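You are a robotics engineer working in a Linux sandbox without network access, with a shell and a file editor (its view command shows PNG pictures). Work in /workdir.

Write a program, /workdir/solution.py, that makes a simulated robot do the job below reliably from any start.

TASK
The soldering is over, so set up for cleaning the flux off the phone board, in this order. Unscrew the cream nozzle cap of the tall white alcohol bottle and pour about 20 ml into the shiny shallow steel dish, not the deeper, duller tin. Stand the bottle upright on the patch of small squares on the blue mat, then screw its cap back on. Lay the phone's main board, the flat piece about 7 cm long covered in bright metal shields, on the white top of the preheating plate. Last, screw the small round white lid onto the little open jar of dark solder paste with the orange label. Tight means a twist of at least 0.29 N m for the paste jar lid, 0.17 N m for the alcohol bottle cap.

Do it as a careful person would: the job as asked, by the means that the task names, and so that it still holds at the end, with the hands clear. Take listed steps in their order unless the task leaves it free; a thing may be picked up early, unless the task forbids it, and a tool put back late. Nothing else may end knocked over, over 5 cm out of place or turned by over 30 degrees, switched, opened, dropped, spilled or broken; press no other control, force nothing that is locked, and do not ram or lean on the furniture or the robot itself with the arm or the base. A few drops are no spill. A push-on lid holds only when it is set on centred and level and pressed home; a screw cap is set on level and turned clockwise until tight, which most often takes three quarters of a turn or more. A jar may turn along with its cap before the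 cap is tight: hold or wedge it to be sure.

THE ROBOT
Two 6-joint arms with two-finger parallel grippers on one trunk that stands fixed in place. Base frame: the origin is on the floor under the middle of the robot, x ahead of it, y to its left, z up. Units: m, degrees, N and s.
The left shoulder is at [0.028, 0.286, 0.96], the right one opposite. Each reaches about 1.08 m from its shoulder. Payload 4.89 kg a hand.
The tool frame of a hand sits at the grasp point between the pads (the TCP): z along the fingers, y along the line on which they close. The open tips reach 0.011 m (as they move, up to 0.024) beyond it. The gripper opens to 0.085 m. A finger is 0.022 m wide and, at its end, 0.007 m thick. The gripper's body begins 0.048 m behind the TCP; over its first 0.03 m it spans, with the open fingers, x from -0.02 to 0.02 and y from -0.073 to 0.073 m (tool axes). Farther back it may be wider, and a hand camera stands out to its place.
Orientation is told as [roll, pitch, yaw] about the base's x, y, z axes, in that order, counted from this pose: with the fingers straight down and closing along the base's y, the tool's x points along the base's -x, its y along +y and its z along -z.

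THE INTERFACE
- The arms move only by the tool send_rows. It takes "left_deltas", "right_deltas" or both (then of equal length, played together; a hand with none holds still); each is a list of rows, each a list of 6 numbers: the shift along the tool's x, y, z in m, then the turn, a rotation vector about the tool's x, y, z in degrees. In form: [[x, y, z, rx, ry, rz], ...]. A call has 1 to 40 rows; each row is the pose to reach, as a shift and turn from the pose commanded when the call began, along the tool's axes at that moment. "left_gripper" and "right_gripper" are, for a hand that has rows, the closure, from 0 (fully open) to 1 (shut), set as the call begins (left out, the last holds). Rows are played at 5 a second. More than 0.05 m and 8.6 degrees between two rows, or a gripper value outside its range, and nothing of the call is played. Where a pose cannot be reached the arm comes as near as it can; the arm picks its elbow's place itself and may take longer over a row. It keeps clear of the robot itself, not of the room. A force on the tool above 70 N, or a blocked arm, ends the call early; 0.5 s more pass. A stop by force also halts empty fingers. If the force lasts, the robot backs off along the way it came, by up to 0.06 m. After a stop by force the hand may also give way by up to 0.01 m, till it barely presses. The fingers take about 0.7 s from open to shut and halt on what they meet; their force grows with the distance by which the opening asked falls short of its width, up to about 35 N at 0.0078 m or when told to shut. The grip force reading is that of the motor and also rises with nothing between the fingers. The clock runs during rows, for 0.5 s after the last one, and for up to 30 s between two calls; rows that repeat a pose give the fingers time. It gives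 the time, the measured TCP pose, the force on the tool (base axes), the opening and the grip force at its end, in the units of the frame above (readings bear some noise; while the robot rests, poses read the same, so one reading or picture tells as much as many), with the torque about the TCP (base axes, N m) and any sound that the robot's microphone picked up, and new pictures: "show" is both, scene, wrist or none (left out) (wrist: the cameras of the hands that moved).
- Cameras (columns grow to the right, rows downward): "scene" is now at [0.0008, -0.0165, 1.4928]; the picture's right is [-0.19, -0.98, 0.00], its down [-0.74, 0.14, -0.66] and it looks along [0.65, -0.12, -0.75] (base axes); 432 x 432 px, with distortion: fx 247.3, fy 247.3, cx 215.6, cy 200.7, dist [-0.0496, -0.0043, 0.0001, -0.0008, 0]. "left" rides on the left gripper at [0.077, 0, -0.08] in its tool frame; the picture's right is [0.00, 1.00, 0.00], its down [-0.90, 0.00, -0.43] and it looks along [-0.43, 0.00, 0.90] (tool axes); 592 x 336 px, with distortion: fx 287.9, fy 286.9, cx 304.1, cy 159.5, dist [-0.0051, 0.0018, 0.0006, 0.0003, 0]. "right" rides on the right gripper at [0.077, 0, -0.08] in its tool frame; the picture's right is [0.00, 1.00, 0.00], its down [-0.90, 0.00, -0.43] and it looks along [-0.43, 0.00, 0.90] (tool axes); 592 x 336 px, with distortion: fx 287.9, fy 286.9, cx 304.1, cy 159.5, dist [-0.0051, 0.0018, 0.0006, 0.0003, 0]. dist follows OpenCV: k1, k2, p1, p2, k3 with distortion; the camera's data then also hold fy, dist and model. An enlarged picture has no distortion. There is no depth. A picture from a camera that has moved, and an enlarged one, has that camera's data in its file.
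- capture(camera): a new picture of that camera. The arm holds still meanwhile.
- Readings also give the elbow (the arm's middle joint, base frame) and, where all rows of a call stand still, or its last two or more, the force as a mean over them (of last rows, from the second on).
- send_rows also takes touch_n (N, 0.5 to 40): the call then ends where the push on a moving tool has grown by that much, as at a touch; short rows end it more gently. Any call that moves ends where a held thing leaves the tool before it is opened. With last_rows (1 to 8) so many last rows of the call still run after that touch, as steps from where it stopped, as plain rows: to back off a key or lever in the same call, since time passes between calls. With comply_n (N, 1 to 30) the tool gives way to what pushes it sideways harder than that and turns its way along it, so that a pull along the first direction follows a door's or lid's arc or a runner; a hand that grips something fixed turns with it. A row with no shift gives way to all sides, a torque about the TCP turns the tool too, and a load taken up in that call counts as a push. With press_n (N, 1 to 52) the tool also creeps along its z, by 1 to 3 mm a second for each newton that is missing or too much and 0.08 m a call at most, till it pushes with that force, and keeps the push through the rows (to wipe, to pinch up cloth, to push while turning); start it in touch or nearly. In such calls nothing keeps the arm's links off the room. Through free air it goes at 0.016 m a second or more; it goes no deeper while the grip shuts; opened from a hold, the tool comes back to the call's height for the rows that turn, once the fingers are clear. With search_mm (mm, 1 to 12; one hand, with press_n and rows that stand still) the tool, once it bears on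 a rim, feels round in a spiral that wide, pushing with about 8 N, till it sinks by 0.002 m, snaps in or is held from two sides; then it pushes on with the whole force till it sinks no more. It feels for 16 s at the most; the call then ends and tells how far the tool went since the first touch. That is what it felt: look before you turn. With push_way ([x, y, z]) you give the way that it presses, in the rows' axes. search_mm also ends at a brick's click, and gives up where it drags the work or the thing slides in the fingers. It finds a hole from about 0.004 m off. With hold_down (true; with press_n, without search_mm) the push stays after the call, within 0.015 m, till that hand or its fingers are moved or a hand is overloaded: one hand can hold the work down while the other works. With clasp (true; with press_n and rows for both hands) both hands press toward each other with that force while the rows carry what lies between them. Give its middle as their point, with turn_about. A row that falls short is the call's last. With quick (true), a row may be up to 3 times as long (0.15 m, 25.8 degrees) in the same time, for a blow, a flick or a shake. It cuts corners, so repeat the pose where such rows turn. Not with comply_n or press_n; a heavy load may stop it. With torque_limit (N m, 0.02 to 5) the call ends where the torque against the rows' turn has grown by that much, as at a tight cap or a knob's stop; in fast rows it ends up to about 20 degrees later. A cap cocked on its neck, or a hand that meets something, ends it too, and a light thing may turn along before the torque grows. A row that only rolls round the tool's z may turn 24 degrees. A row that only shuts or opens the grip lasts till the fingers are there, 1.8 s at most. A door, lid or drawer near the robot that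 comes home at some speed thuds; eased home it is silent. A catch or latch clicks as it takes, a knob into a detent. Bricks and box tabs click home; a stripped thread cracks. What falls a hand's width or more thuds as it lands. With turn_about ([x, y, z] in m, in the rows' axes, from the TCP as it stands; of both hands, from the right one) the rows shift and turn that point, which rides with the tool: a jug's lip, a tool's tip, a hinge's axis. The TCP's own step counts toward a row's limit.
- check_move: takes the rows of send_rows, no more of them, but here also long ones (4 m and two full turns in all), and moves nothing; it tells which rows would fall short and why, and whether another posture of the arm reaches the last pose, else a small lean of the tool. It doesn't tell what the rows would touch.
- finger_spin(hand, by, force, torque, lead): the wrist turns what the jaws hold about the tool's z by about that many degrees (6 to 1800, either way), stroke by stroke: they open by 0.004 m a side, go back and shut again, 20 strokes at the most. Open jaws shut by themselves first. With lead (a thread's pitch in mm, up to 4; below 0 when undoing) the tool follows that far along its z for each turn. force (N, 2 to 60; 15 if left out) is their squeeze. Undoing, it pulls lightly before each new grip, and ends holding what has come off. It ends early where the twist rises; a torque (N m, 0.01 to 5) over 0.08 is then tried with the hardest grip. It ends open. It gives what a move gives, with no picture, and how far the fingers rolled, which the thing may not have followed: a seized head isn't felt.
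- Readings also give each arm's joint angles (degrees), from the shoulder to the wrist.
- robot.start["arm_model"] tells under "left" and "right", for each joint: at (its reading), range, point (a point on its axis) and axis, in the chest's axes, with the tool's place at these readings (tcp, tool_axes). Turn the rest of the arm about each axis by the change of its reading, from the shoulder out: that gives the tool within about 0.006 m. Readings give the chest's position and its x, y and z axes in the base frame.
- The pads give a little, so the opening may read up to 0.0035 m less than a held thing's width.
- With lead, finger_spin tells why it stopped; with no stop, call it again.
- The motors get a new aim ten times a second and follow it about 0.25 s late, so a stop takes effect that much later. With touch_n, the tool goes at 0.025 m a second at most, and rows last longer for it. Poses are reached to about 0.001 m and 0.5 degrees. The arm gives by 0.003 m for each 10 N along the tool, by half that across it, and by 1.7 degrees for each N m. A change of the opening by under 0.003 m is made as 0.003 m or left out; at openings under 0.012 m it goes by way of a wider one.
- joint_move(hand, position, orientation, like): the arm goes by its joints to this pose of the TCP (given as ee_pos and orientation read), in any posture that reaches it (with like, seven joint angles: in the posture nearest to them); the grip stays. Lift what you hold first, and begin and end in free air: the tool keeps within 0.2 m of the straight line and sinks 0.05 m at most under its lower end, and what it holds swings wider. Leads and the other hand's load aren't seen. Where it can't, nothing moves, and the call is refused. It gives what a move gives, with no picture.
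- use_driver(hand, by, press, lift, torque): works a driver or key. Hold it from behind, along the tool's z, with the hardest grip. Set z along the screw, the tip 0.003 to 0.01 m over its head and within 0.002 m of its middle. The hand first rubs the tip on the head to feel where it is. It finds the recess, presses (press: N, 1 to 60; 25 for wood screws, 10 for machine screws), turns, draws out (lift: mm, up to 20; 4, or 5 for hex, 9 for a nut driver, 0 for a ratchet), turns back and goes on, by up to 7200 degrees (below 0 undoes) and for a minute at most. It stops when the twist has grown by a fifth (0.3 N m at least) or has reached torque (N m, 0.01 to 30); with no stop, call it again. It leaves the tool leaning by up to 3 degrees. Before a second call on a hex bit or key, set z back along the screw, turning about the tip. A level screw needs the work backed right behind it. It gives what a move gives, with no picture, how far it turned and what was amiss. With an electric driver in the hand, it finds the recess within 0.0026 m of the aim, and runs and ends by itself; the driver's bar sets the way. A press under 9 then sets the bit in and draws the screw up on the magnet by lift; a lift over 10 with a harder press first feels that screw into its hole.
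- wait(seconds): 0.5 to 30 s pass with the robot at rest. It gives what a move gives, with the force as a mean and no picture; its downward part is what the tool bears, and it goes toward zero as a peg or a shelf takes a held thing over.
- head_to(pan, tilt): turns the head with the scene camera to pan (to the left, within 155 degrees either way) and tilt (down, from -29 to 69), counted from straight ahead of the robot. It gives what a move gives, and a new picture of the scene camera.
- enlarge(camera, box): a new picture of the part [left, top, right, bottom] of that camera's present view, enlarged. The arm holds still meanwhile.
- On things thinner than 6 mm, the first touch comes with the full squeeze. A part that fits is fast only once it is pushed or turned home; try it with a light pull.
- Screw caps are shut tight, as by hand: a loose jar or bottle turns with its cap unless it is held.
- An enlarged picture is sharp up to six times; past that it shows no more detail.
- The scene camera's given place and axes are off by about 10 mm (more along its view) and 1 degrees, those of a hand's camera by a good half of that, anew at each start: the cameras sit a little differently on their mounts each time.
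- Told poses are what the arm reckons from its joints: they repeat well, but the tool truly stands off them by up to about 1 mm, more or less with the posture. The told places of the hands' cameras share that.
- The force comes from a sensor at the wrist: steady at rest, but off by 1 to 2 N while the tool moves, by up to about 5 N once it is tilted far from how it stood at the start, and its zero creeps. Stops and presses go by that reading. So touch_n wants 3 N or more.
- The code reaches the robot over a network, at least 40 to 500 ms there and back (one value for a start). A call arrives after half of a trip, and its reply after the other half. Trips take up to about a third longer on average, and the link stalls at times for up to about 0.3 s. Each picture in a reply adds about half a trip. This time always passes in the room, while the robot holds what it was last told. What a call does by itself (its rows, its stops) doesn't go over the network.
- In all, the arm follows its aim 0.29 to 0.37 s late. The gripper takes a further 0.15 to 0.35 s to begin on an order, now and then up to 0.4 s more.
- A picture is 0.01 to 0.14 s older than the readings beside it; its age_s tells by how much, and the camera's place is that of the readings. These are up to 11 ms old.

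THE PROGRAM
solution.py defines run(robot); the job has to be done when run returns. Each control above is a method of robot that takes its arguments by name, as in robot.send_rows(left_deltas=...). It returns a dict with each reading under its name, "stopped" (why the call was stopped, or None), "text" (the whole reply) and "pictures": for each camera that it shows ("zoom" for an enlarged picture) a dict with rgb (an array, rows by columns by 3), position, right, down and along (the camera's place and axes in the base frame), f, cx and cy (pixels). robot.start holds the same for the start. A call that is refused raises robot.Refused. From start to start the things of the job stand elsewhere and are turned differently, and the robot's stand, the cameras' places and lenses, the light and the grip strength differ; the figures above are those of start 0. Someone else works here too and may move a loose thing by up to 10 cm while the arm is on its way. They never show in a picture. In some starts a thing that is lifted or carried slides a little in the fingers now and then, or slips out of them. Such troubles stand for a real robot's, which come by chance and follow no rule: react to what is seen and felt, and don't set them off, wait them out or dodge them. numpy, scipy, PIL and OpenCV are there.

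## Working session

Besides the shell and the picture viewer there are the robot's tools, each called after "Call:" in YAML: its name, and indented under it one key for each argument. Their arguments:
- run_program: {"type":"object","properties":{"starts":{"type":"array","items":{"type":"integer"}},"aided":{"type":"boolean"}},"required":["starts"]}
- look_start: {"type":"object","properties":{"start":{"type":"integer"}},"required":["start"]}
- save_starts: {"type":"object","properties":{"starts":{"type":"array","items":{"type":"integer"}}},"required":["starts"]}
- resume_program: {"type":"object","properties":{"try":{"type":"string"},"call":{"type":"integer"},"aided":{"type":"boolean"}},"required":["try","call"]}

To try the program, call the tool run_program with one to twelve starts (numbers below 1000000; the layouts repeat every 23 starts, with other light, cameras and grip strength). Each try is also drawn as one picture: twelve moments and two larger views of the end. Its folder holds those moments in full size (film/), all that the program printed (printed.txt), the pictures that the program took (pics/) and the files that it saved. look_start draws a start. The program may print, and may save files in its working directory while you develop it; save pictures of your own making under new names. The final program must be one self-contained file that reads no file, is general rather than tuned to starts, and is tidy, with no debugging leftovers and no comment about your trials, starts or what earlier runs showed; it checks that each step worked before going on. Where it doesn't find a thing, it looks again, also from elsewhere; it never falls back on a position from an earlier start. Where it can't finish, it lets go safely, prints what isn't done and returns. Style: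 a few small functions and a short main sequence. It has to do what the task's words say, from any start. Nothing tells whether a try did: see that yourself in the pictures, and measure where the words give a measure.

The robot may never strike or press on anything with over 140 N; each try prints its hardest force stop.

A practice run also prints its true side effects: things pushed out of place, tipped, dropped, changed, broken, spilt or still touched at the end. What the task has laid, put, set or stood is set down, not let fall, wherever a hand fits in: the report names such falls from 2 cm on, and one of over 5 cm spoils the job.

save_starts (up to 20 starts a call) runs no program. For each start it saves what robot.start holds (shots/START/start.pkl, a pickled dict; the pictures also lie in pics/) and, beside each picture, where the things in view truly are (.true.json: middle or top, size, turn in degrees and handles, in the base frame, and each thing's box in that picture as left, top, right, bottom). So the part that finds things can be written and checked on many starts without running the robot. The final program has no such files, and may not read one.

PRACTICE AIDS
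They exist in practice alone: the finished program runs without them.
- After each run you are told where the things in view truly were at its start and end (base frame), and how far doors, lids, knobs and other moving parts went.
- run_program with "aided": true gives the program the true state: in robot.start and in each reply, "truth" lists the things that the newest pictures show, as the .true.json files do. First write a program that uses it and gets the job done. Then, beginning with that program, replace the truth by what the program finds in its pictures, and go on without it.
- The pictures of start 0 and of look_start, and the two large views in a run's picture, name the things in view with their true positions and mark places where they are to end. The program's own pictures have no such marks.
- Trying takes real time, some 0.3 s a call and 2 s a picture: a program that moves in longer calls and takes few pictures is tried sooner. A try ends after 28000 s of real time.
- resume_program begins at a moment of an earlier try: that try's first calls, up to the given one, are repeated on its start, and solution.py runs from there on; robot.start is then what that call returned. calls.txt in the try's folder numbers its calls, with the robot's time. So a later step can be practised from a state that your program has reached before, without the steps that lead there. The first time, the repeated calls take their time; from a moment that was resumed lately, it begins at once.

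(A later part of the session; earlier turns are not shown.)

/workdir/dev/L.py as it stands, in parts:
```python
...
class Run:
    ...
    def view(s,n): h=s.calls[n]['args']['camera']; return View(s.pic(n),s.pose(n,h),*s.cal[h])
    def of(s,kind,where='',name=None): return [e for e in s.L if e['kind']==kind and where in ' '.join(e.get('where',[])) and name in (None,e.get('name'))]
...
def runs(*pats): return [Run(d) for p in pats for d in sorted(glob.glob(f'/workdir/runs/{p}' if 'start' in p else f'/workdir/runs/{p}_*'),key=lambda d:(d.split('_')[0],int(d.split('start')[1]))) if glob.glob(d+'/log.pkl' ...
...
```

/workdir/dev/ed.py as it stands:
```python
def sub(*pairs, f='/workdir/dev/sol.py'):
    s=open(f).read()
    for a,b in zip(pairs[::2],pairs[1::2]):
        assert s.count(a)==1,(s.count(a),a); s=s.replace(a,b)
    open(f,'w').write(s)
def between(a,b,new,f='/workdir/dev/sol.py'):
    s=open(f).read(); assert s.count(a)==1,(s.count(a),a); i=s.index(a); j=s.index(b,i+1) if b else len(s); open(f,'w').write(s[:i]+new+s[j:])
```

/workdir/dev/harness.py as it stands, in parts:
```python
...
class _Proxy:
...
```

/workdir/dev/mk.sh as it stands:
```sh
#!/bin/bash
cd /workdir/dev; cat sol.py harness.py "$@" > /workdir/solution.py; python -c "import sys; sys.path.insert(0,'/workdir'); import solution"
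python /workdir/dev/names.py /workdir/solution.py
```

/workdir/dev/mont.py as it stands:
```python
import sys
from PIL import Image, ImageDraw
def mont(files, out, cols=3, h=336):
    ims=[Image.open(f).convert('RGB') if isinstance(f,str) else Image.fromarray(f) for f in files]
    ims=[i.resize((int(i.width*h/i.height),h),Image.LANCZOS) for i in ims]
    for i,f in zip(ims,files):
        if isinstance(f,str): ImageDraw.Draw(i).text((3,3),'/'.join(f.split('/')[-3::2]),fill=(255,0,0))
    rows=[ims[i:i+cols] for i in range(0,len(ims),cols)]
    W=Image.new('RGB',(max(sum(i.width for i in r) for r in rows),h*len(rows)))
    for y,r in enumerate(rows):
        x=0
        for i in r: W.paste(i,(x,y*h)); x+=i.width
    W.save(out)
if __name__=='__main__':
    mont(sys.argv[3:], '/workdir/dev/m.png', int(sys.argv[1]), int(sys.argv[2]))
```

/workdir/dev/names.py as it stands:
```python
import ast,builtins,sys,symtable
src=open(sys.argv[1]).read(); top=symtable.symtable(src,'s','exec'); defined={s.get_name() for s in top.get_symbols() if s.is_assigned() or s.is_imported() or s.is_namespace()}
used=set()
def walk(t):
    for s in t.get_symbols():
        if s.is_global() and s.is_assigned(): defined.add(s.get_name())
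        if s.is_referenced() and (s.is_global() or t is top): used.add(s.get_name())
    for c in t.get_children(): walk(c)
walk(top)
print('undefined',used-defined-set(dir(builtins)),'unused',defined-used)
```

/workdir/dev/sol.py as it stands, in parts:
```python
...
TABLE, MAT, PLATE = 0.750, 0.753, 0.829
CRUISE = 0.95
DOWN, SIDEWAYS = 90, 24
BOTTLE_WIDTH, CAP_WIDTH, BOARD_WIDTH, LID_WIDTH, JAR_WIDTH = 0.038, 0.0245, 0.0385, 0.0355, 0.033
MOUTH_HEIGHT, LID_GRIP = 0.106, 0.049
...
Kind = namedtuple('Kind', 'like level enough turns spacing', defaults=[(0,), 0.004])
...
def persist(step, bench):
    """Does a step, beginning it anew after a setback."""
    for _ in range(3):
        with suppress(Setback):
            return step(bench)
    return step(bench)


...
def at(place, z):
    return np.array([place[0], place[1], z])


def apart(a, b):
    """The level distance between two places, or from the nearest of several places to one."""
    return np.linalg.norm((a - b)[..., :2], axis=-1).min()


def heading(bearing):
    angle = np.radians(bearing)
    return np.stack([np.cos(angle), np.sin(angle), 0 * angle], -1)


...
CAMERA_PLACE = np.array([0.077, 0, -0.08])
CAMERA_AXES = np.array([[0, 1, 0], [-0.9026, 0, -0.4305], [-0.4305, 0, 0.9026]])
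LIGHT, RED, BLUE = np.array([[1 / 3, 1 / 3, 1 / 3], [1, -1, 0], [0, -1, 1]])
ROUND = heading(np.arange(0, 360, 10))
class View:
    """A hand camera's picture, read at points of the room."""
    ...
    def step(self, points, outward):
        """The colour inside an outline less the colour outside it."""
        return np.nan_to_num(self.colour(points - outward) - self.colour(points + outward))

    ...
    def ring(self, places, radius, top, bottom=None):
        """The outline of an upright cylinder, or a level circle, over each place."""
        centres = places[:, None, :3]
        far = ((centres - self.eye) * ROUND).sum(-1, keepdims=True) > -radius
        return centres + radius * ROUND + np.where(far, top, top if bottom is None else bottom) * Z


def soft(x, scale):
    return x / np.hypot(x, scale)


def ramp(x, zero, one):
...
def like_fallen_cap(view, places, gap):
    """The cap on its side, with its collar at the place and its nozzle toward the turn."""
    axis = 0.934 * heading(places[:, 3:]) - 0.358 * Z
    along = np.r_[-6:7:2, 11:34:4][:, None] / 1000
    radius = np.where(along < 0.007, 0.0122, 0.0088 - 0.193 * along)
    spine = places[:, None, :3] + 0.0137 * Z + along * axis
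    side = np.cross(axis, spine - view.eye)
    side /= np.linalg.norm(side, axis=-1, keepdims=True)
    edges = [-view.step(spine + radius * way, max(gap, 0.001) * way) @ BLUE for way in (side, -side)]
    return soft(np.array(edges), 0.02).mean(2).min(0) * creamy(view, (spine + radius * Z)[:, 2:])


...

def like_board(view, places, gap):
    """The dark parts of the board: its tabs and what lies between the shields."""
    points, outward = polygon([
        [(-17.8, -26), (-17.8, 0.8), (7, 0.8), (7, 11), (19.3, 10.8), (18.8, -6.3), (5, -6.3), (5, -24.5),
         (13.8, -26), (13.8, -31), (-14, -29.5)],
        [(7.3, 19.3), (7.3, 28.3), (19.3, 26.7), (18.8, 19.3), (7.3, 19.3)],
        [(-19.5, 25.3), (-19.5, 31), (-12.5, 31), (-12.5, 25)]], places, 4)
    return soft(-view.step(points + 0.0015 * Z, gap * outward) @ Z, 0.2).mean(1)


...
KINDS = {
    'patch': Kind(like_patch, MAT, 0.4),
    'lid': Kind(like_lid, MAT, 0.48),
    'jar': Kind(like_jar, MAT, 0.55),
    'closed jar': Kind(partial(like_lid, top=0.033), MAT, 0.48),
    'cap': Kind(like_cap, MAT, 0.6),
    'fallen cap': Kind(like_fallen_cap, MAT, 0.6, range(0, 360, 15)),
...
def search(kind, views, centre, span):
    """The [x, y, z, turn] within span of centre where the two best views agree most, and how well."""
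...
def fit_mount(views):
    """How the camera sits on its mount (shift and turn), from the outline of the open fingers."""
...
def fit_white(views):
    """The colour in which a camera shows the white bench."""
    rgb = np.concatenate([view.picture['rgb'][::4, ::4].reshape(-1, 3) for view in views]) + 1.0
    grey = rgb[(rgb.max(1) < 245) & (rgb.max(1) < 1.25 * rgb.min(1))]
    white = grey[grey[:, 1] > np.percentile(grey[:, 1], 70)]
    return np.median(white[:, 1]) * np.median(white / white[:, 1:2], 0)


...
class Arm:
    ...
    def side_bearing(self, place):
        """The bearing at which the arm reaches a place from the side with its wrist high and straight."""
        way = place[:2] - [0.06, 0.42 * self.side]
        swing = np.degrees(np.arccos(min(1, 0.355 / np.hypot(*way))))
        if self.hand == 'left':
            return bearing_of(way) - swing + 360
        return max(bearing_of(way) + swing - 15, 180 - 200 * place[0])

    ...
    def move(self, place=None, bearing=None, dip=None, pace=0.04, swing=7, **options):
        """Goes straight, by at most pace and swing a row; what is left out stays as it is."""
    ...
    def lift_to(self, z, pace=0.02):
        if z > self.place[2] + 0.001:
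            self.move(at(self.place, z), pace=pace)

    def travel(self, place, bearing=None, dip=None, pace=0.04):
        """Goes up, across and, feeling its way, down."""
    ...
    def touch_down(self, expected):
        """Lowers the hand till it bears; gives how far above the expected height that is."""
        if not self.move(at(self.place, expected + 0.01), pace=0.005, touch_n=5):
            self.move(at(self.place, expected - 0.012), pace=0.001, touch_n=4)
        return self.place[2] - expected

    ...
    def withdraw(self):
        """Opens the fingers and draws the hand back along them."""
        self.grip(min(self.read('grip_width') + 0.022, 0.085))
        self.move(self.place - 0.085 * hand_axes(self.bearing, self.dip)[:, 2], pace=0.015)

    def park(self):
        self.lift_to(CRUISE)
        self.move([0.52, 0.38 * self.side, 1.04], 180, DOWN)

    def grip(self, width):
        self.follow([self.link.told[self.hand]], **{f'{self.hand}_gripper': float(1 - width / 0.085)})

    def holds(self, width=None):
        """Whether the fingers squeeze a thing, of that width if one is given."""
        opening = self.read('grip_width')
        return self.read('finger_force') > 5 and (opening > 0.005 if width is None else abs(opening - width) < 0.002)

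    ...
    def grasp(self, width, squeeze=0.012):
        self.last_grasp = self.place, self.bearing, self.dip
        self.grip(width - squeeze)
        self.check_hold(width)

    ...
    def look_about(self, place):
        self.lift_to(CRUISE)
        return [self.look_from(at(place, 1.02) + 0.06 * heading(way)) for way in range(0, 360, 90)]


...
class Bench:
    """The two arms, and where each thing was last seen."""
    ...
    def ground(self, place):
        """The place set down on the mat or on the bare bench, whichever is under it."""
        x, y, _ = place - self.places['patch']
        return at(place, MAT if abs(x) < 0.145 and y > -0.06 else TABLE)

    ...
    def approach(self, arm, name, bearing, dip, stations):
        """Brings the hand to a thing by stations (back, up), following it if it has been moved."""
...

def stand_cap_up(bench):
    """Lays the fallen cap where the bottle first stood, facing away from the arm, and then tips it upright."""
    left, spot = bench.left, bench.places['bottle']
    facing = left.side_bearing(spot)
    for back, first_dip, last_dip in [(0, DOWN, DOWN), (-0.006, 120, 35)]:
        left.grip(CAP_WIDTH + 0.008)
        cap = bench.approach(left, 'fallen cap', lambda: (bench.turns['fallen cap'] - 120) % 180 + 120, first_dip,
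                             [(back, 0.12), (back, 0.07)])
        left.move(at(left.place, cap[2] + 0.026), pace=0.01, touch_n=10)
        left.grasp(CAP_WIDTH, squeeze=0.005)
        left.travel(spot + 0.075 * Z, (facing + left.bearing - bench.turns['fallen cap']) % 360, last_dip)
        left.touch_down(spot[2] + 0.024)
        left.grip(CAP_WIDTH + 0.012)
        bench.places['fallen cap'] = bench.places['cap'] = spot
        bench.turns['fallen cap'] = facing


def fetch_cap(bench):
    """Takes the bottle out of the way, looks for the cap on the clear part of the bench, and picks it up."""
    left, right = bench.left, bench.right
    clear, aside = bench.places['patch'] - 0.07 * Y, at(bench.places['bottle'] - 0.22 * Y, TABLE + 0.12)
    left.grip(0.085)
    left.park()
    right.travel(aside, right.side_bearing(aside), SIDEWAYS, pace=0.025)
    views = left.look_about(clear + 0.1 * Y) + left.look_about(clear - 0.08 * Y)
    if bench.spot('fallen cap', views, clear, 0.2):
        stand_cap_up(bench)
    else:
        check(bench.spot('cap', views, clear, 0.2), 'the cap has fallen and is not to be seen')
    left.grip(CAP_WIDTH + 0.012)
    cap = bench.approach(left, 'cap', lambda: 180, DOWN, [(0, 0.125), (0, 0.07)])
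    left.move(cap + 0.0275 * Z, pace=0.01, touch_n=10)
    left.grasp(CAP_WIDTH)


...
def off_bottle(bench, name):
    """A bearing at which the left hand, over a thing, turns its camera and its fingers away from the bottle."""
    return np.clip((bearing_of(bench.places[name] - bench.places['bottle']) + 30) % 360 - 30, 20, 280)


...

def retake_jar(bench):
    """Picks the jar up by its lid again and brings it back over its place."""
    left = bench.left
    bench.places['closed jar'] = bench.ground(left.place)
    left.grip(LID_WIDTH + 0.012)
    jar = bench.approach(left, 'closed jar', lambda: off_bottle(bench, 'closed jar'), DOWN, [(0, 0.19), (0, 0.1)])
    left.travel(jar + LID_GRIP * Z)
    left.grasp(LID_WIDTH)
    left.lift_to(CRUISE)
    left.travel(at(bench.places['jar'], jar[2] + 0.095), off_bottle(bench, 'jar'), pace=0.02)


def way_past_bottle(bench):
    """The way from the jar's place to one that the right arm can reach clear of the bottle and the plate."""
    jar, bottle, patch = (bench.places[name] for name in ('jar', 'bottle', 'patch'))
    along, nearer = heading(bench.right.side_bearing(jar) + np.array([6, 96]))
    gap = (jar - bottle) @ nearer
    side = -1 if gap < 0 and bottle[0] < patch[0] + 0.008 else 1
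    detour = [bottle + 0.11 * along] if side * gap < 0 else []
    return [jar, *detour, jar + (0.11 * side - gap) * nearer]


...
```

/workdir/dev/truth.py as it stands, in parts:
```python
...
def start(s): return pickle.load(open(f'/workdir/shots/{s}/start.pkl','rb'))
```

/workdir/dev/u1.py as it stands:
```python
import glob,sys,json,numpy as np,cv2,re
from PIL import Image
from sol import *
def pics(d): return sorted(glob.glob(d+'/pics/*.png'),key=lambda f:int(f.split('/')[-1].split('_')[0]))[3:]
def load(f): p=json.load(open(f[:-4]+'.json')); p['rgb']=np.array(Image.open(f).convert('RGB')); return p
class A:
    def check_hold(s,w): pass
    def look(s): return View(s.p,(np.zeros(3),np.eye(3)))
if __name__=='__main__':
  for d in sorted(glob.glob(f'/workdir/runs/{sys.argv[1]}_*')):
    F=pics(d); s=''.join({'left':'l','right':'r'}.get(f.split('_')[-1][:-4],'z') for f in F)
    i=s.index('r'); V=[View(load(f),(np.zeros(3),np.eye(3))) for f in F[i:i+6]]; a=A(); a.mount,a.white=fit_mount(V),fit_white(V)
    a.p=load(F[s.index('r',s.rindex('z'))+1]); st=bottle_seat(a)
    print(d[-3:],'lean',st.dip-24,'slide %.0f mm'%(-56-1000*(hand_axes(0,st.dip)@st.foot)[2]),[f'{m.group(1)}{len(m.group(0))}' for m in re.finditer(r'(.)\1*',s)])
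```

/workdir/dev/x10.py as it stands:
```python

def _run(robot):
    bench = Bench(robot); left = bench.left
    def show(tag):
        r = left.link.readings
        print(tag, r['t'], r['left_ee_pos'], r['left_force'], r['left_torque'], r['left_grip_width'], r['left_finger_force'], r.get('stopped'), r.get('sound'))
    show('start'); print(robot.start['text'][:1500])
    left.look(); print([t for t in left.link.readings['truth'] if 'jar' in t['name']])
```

View /workdir/dev/m.png

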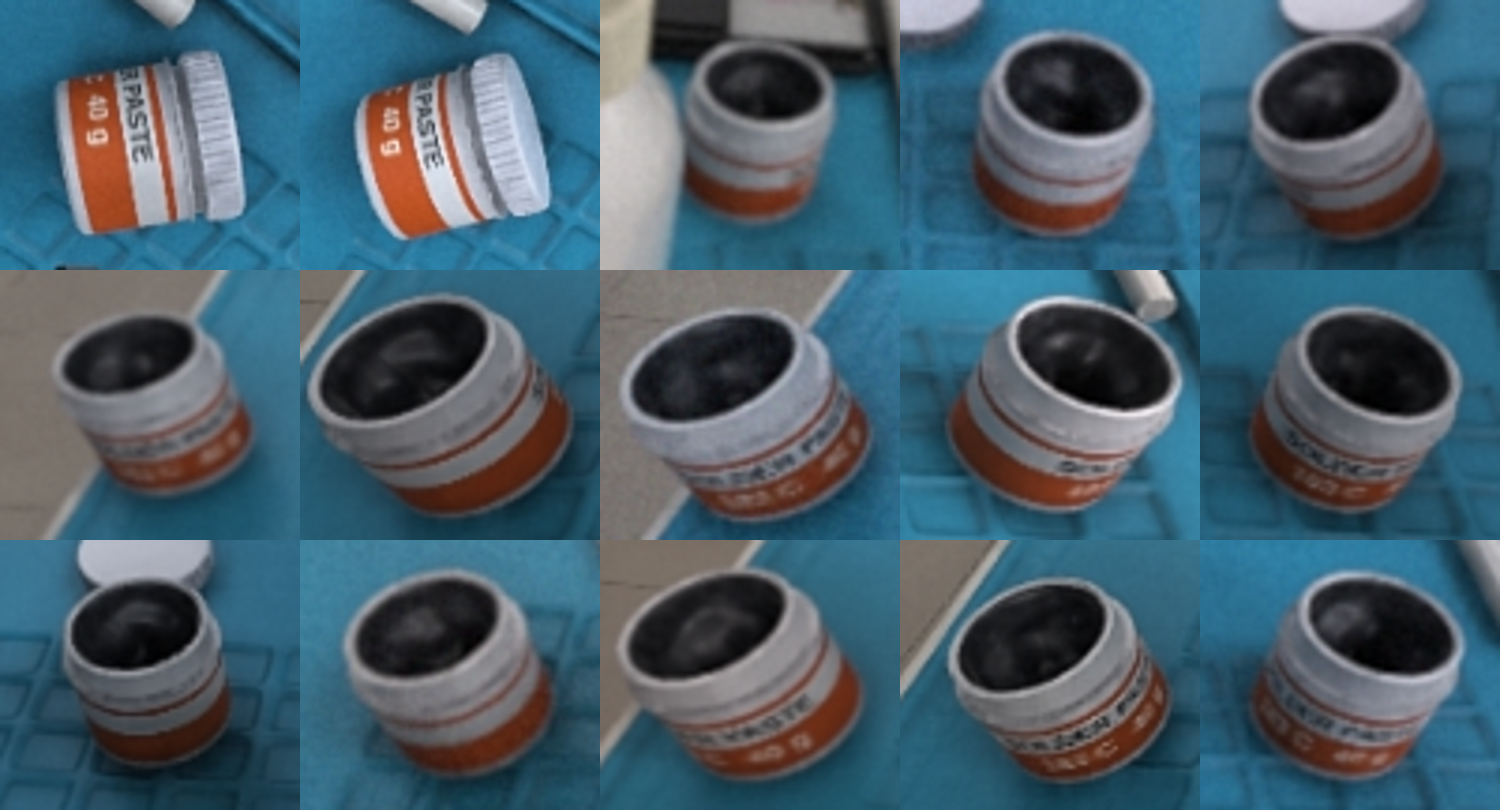

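```bash
cd /workdir/dev; cat > e1.py <<'E'
from ed import *
sub('''def like_board(''','''def like_fallen_jar(view, places, gap):
    """The closed jar on its side, with an orange band round its foot and its lid toward the turn."""
    axis, middle = heading(places[:, 3:]), places[:, None, :3] + 0.017 * Z
    side = view.sideways(middle, axis)
    spine = middle + np.r_[-13:19:3][:, None] / 1000 * axis
    band = middle - 0.009 * axis + 0.017 * (ROUND[3:16, :1] * side + ROUND[3:16, 1:2] * np.cross(axis, side))
    flanks = [np.abs(view.step(spine + 0.017 * way, gap * way)).max(-1) for way in (side, -side)]
    borders = [view.step(band + 0.005 * way, gap * way) @ RED for way in (axis, -axis)]
    return soft(np.array(flanks), 0.1).mean((0, 2)) * soft(np.array(borders), 0.1).mean(2).min(0)


def like_board(''',
'''    side = np.cross(axis, spine - view.eye)
    side /= np.linalg.norm(side, axis=-1, keepdims=True)
''','''    side = view.sideways(spine, axis)
''',
'''        return centres + radius * ROUND + np.where(far, top, top if bottom is None else bottom) * Z
''','''        return centres + radius * ROUND + np.where(far, top, top if bottom is None else bottom) * Z

    def sideways(self, points, axis):
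        """The way from points on the axis of a lying cylinder to its outline."""
        way = np.cross(axis, points - self.eye)
        return way / np.linalg.norm(way, axis=-1, keepdims=True)
''',
'''    'cap': Kind(like_cap''','''    'fallen jar': Kind(like_fallen_jar, MAT, 0.6, range(0, 360, 15)),
    'cap': Kind(like_cap''')
E
python e1.py; cat > t21.py <<'E'
from L import *
from u1 import pics, load
import time
F=pics('/workdir/runs/040_start182')
def V(f,*c):
    p=load(f); A=np.array([p['right'],p['down'],p['along']]); ax=A.T@CAMERA_AXES
    return View(p,(np.array(p['position'])-ax@CAMERA_PLACE,ax),*c)
vs=[V(f) for f in F[:6]]; c=fit_mount(vs),fit_white(vs); print(c)
vs=[V(f,*c) for f in F[-8:]]; K=KINDS['fallen jar']; C=np.array([.66,.22,MAT])
for v in vs:
    f,s=search(K,[v],C,.06); print(f*[1e3,1e3,1e3,1],round(s,2),'flip',search(K._replace(turns=f[3]+np.r_[150:211:15]),[v],C,.06)[1].round(2),'closed',search(KINDS['closed jar'],[v],C,.06)[1].round(2))
t=time.time(); print(search(K,vs[2:6],C,.15),time.time()-t)
S=[]
for r in runs('037','038'):
    es=r.of('search','','closed jar')
    if not es: continue
    e=es[-1]; a=search(K,[r.view(e['n'])],e['found'][:3],.08)[1]
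    e=r.of('search','survey','jar')[0]; b=search(K,[r.view(n) for n,_ in e['views']],e['found'][:3],.15)[1]
    S.append((a,b))
print(np.array(S).T*100)
E
python t21.py
```

```text
(array([-0., -0.,  0., -0.,  0.,  0.]), array([200.1, 202. , 203.8]))
[677.8 207.7 753.  318. ] 0.88 flip 0.59 closed 0.28
[677.3 209.1 753.  318.5] 0.92 flip 0.62 closed 0.48
[677.3 210.7 753.  316.9] 0.92 flip 0.6 closed 0.54
[677.4 210.2 753.  317.8] 0.92 flip 0.63 closed 0.52
[677.5 210.2 753.  318.4] 0.92 flip 0.62 closed 0.6
[678.  210.2 753.  318.7] 0.93 flip 0.62 closed 0.59
[678.2 209.3 753.  317.8] 0.92 flip 0.59 closed 0.53
[677.7 208.2 753.  317.9] 0.9 flip 0.6 closed 0.4
(array([  0.7,   0.2,   0.8, 318.4]), np.float64(0.9246688113681332)) 4.776448726654053
[[37.6 10.3  8.5 13.3 13.9 10.2 40.8 24.3 14.6 10.3 11.5  9.9 42.5  9.3 44.1  7.9 28.1 15.1 22.2 25.4 37.  40.1  9.4 44.3]
 [56.8 50.5 41.8 33.4 25.  20.6 42.3 43.3 41.6 27.5 16.8 44.7 41.7 20.4 49.5 25.5 41.2 36.  43.9 43.8 41.5 57.1 19.7 44.5]]
```

```bash
cd /workdir/dev; cat > e2.py <<'E'
from ed import *
sub("Kind(like_fallen_jar, MAT, 0.6,","Kind(like_fallen_jar, MAT, 0.68,")
between('def stand_cap_up(','def fetch_cap(','''def stand_up(bench, name, width, spot, first_bearing):
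    """Lays a fallen thing on a clear spot, facing away from the left arm, and then tips it upright."""
    left = bench.left
    facing = left.side_bearing(spot)
    for bearing, back, first_dip, last_dip in [(first_bearing, 0, DOWN, DOWN),
                                               (lambda: bench.turns[name] % 360, -0.006, 120, 35)]:
        left.grip(width + 0.01)
        place = bench.approach(left, name, bearing, first_dip, [(back, 0.12), (back, 0.07)])
        left.move(at(left.place, place[2] + 0.026), pace=0.01, touch_n=10)
        left.grasp(width, squeeze=0.005)
        bench.travel(left, spot + 0.075 * Z, (facing + left.bearing - bench.turns[name]) % 360, last_dip)
        left.touch_down(spot[2] + 0.024)
        left.grip(width + 0.012)
        bench.places[name], bench.turns[name] = spot, facing
    return spot


''')
sub('''        stand_cap_up(bench)
''','''        bench.places['cap'] = stand_up(bench, 'fallen cap', CAP_WIDTH, bench.places['bottle'],
                                       lambda: (bench.turns['fallen cap'] - 120) % 180 + 120)
''')
sub('''        bench.travel(left, spot + 0.075 * Z, (facing''','''        left.lift_to(0.88)
        left.travel(spot + 0.075 * Z, (facing''')
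between('def retake_jar(','def way_past_bottle(','''def upright_jar(bench):
    """Where the dropped jar stands; if it lies, it is stood up on the end of the patch away from the bottle."""
    left, patch = bench.left, bench.places['patch']
    place = bench.ground(left.place)

    def bearing():
        lowest = np.clip(off_bottle(bench, 'fallen jar') - 45, 15, 230)
        return lowest + (bench.turns['fallen jar'] - lowest) % 90

    left.grip(0.085)
    if not bench.spot('fallen jar', left.look_about(place), place, 0.15):
        return place
    spot = max(patch + [[-0.1, 0.04, 0], [0.07, 0.04, 0]], key=partial(apart, bench.places['bottle']))
    return stand_up(bench, 'fallen jar', (LID_WIDTH + JAR_WIDTH) / 2, spot, bearing)


def retake_jar(bench):
    """Picks the jar up by its lid again and brings it back over its place."""
    left = bench.left
    bench.places['closed jar'] = upright_jar(bench)
    left.grip(LID_WIDTH + 0.012)
    jar = bench.approach(left, 'closed jar', lambda: off_bottle(bench, 'closed jar'), DOWN, [(0, 0.19), (0, 0.1)])
    left.travel(jar + LID_GRIP * Z)
    left.grasp(LID_WIDTH)
    left.lift_to(CRUISE)
    left.travel(at(bench.places['jar'], jar[2] + 0.095), off_bottle(bench, 'jar'), pace=0.02)


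''')
E
python e2.py; python - <<'E'
from L import *
from u1 import pics, load
F=pics('/workdir/runs/040_start182')
vs=[View(load(f),(np.zeros(3),np.eye(3))) for f in F[:6]]
open('x10.py','w').write(f'''

def _run(robot):
    bench = Bench(robot); left = bench.left
    left.mount, left.white = np.array({fit_mount(vs).tolist()}), np.array({fit_white(vs).tolist()})
    bench.places.update(patch=np.array([.599,.174,MAT]), jar=np.array([.654,.23,MAT]), bottle=np.array([.596,.155,MAT]))
    for step in [hold_jar, tighten_lid, stand_jar]: persist(step, bench)
    print('done')
''')
E
./mk.sh x10.py
```

```text
undefined set() unused set()
```

Call:
resume_program:
  try: "040_start182"
  call: 311
  aided: true

```text
start 182: the program ran to its end; ended at 826 s after 119 calls; force stops 0; side effects: none; picture: runs/043_start182/film.png
truly, at the start (base frame, m): alcohol bottle middle [0.519, -0.133, 0.803], turned -39.0 degrees; steel dipping dish middle [0.68, 0.01, 0.764], turned -10.0 degrees; mat screw grid top [0.599, 0.174, 0.753], turned -90.0 degrees; phone main board middle [0.585, -0.137, 0.751], turned 166.0 degrees; preheating plate top top [0.855, -0.06, 0.829], turned -90.0 degrees; solder paste jar middle [0.654, 0.229, 0.768], turned -141.0 degrees; alcohol bottle cap middle [0.519, -0.133, 0.865], turned -39.0 degrees; phone battery middle [0.617, 0.32, 0.76], turned -91.0 degrees; opened phone middle [0.629, 0.318, 0.757], turned -91.0 degrees; flux syringe middle [0.562, 0.378, 0.762], turned 118.0 degrees; paste jar lid middle [0.57, 0.24, 0.757], turned -90.0 degrees; plastic pry pick middle [0.545, 0.3, 0.753], turned -90.0 degrees; earpiece speaker middle [0.554, 0.348, 0.754], turned -89.0 degrees; flux syringe cap middle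 [0.529, 0.36, 0.762], turned 118.0 degrees; marker pen cap middle [0.703, 0.322, 0.757], turned -1.0 degrees; flex cable middle [0.633, 0.389, 0.755], turned -90.0 degrees
truly, at the end (base frame, m): alcohol bottle middle [0.596, 0.155, 0.806], turned -20.0 degrees; steel dipping dish middle [0.68, 0.01, 0.764], turned -10.0 degrees; mat screw grid top [0.599, 0.174, 0.753], turned -90.0 degrees; phone main board middle [0.842, -0.062, 0.83], turned 91.0 degrees; preheating plate top top [0.855, -0.06, 0.829], turned -90.0 degrees; solder paste jar middle [0.654, 0.23, 0.768], turned 53.0 degrees; grey screwdriver middle [0.529, 0.393, 0.761], turned 125.0 degrees; flux syringe cap middle [0.529, 0.36, 0.762], turned 118.0 degrees; flux syringe middle [0.562, 0.378, 0.762], turned 118.0 degrees; earpiece speaker middle [0.554, 0.348, 0.754], turned -89.0 degrees; toothbrush middle [0.525, 0.467, 0.758], turned 129.0 degrees; alcohol bottle cap middle [0.596, 0.155, 0.868], turned 79.0 degrees; stencil case middle [0.512, 0.3, 0.754], turned -90.0 degrees; plastic pry pick middle [0.545, 0.3, 0.753], turned -90.0 degrees; phone battery middle [0.617, 0.32, 0.76], turned -91.0 degrees; flex cable middle [0.633, 0.389, 0.755], turned -90.0 degrees
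truly, parts that move: tweezers arm turns from 0 (shut) to 3 (open) degrees: -0 at the start, -0 to -0 on the way, -0 at the end
Tightened the lid to 0.47 N m.
done
```

```bash
cd /workdir/dev; python L.py 043_start182 20 62 | grep -v " look " | cut -c1-150 | grep "stand_up\|?" ; cat > x11.py <<'E'

# practice of the recoveries: the harness itself drops the cap and lays the jar on its side
def _topple(bench):
    left, patch = bench.left, bench.places['patch']
    here = left.place
    bench.right.withdraw(); bench.right.park()
    spot = max(patch + [[-0.085, 0.04, 0], [0.06, 0.04, 0]], key=partial(apart, bench.places['bottle']))
    left.lift_to(.95); left.travel(spot + .06 * Z, left.side_bearing(spot), 28); left.touch_down(MAT + .035); left.grip(.05)
    bench.places['fallen jar'], bench.turns['fallen jar'] = spot, left.bearing - 180
    k = _rng.choice([0, 90 if spot[0] < patch[0] else 0, 180])
    jar = bench.approach(left, 'fallen jar', lambda: (bench.turns['fallen jar'] + k) % 360, DOWN, [(0, .17), (0, .07)])
    left.travel(jar + .026 * Z); left.grip(.025); left.lift_to(.93)
    for _ in range(99):
        goal = at(here, MAT) + 0.03 * heading(_rng.uniform(0, 360))
        if apart(goal, bench.places['bottle']) > .06 and goal[0] > patch[0] - .115: break
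    bench.places['fallen jar'] = goal
    left.travel(goal + .04 * Z, np.clip(off_bottle(bench, 'fallen jar') + _rng.uniform(-40, 40), 20, 300))
    left.grip(.05); left.lift_to(.92); left.move(at(here, .92))
    print('toppled', _Proxy.n, np.round((goal - bench.places['bottle'])[:2] * 1000), end='; ')
_hold, _stand, _regain = hold_jar, stand_jar, regain
_done = set()
def hold_jar(bench):
    if 'a' not in _done:
        _done.add('a')
        for _ in range(2):
            if bench.left.holds(): _topple(bench)
            persist(retake_jar, bench)
    _hold(bench)
def stand_jar(bench):
    if 'b' not in _done: _done.add('b'); _topple(bench)
    _stand(bench)
def regain(bench):
    if 'c' not in _done:
        _done.add('c'); left = bench.left
        left.travel(bench.places['patch'] + [-.02, -.03, .11], 180); left.grip(.04)
    _regain(bench)
_run0 = _run
def _run(robot):
    global _rng
    _rng = np.random.default_rng(int(abs(robot.start['left_ee_pos'][0]) * 1e4))
    _run0(robot)
E
./mk.sh x11.py
```

```text
21 ? fallen jar span 0.012 err [nan nan] turn 319 score 0.92 cpu 0.1
23 ? fallen jar span 0.008 err [nan nan] turn 317 score 0.85 cpu 0.0
38 ? fallen jar span 0.012 err [nan nan] turn 293 score 0.82 cpu 0.1
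40 ? fallen jar span 0.008 err [nan nan] turn 291 score 0.56 cpu 0.0
62 ? fallen jar span 0.15 err [nan nan] turn 114 score 0.27 cpu 4.1
undefined set() unused set()
```

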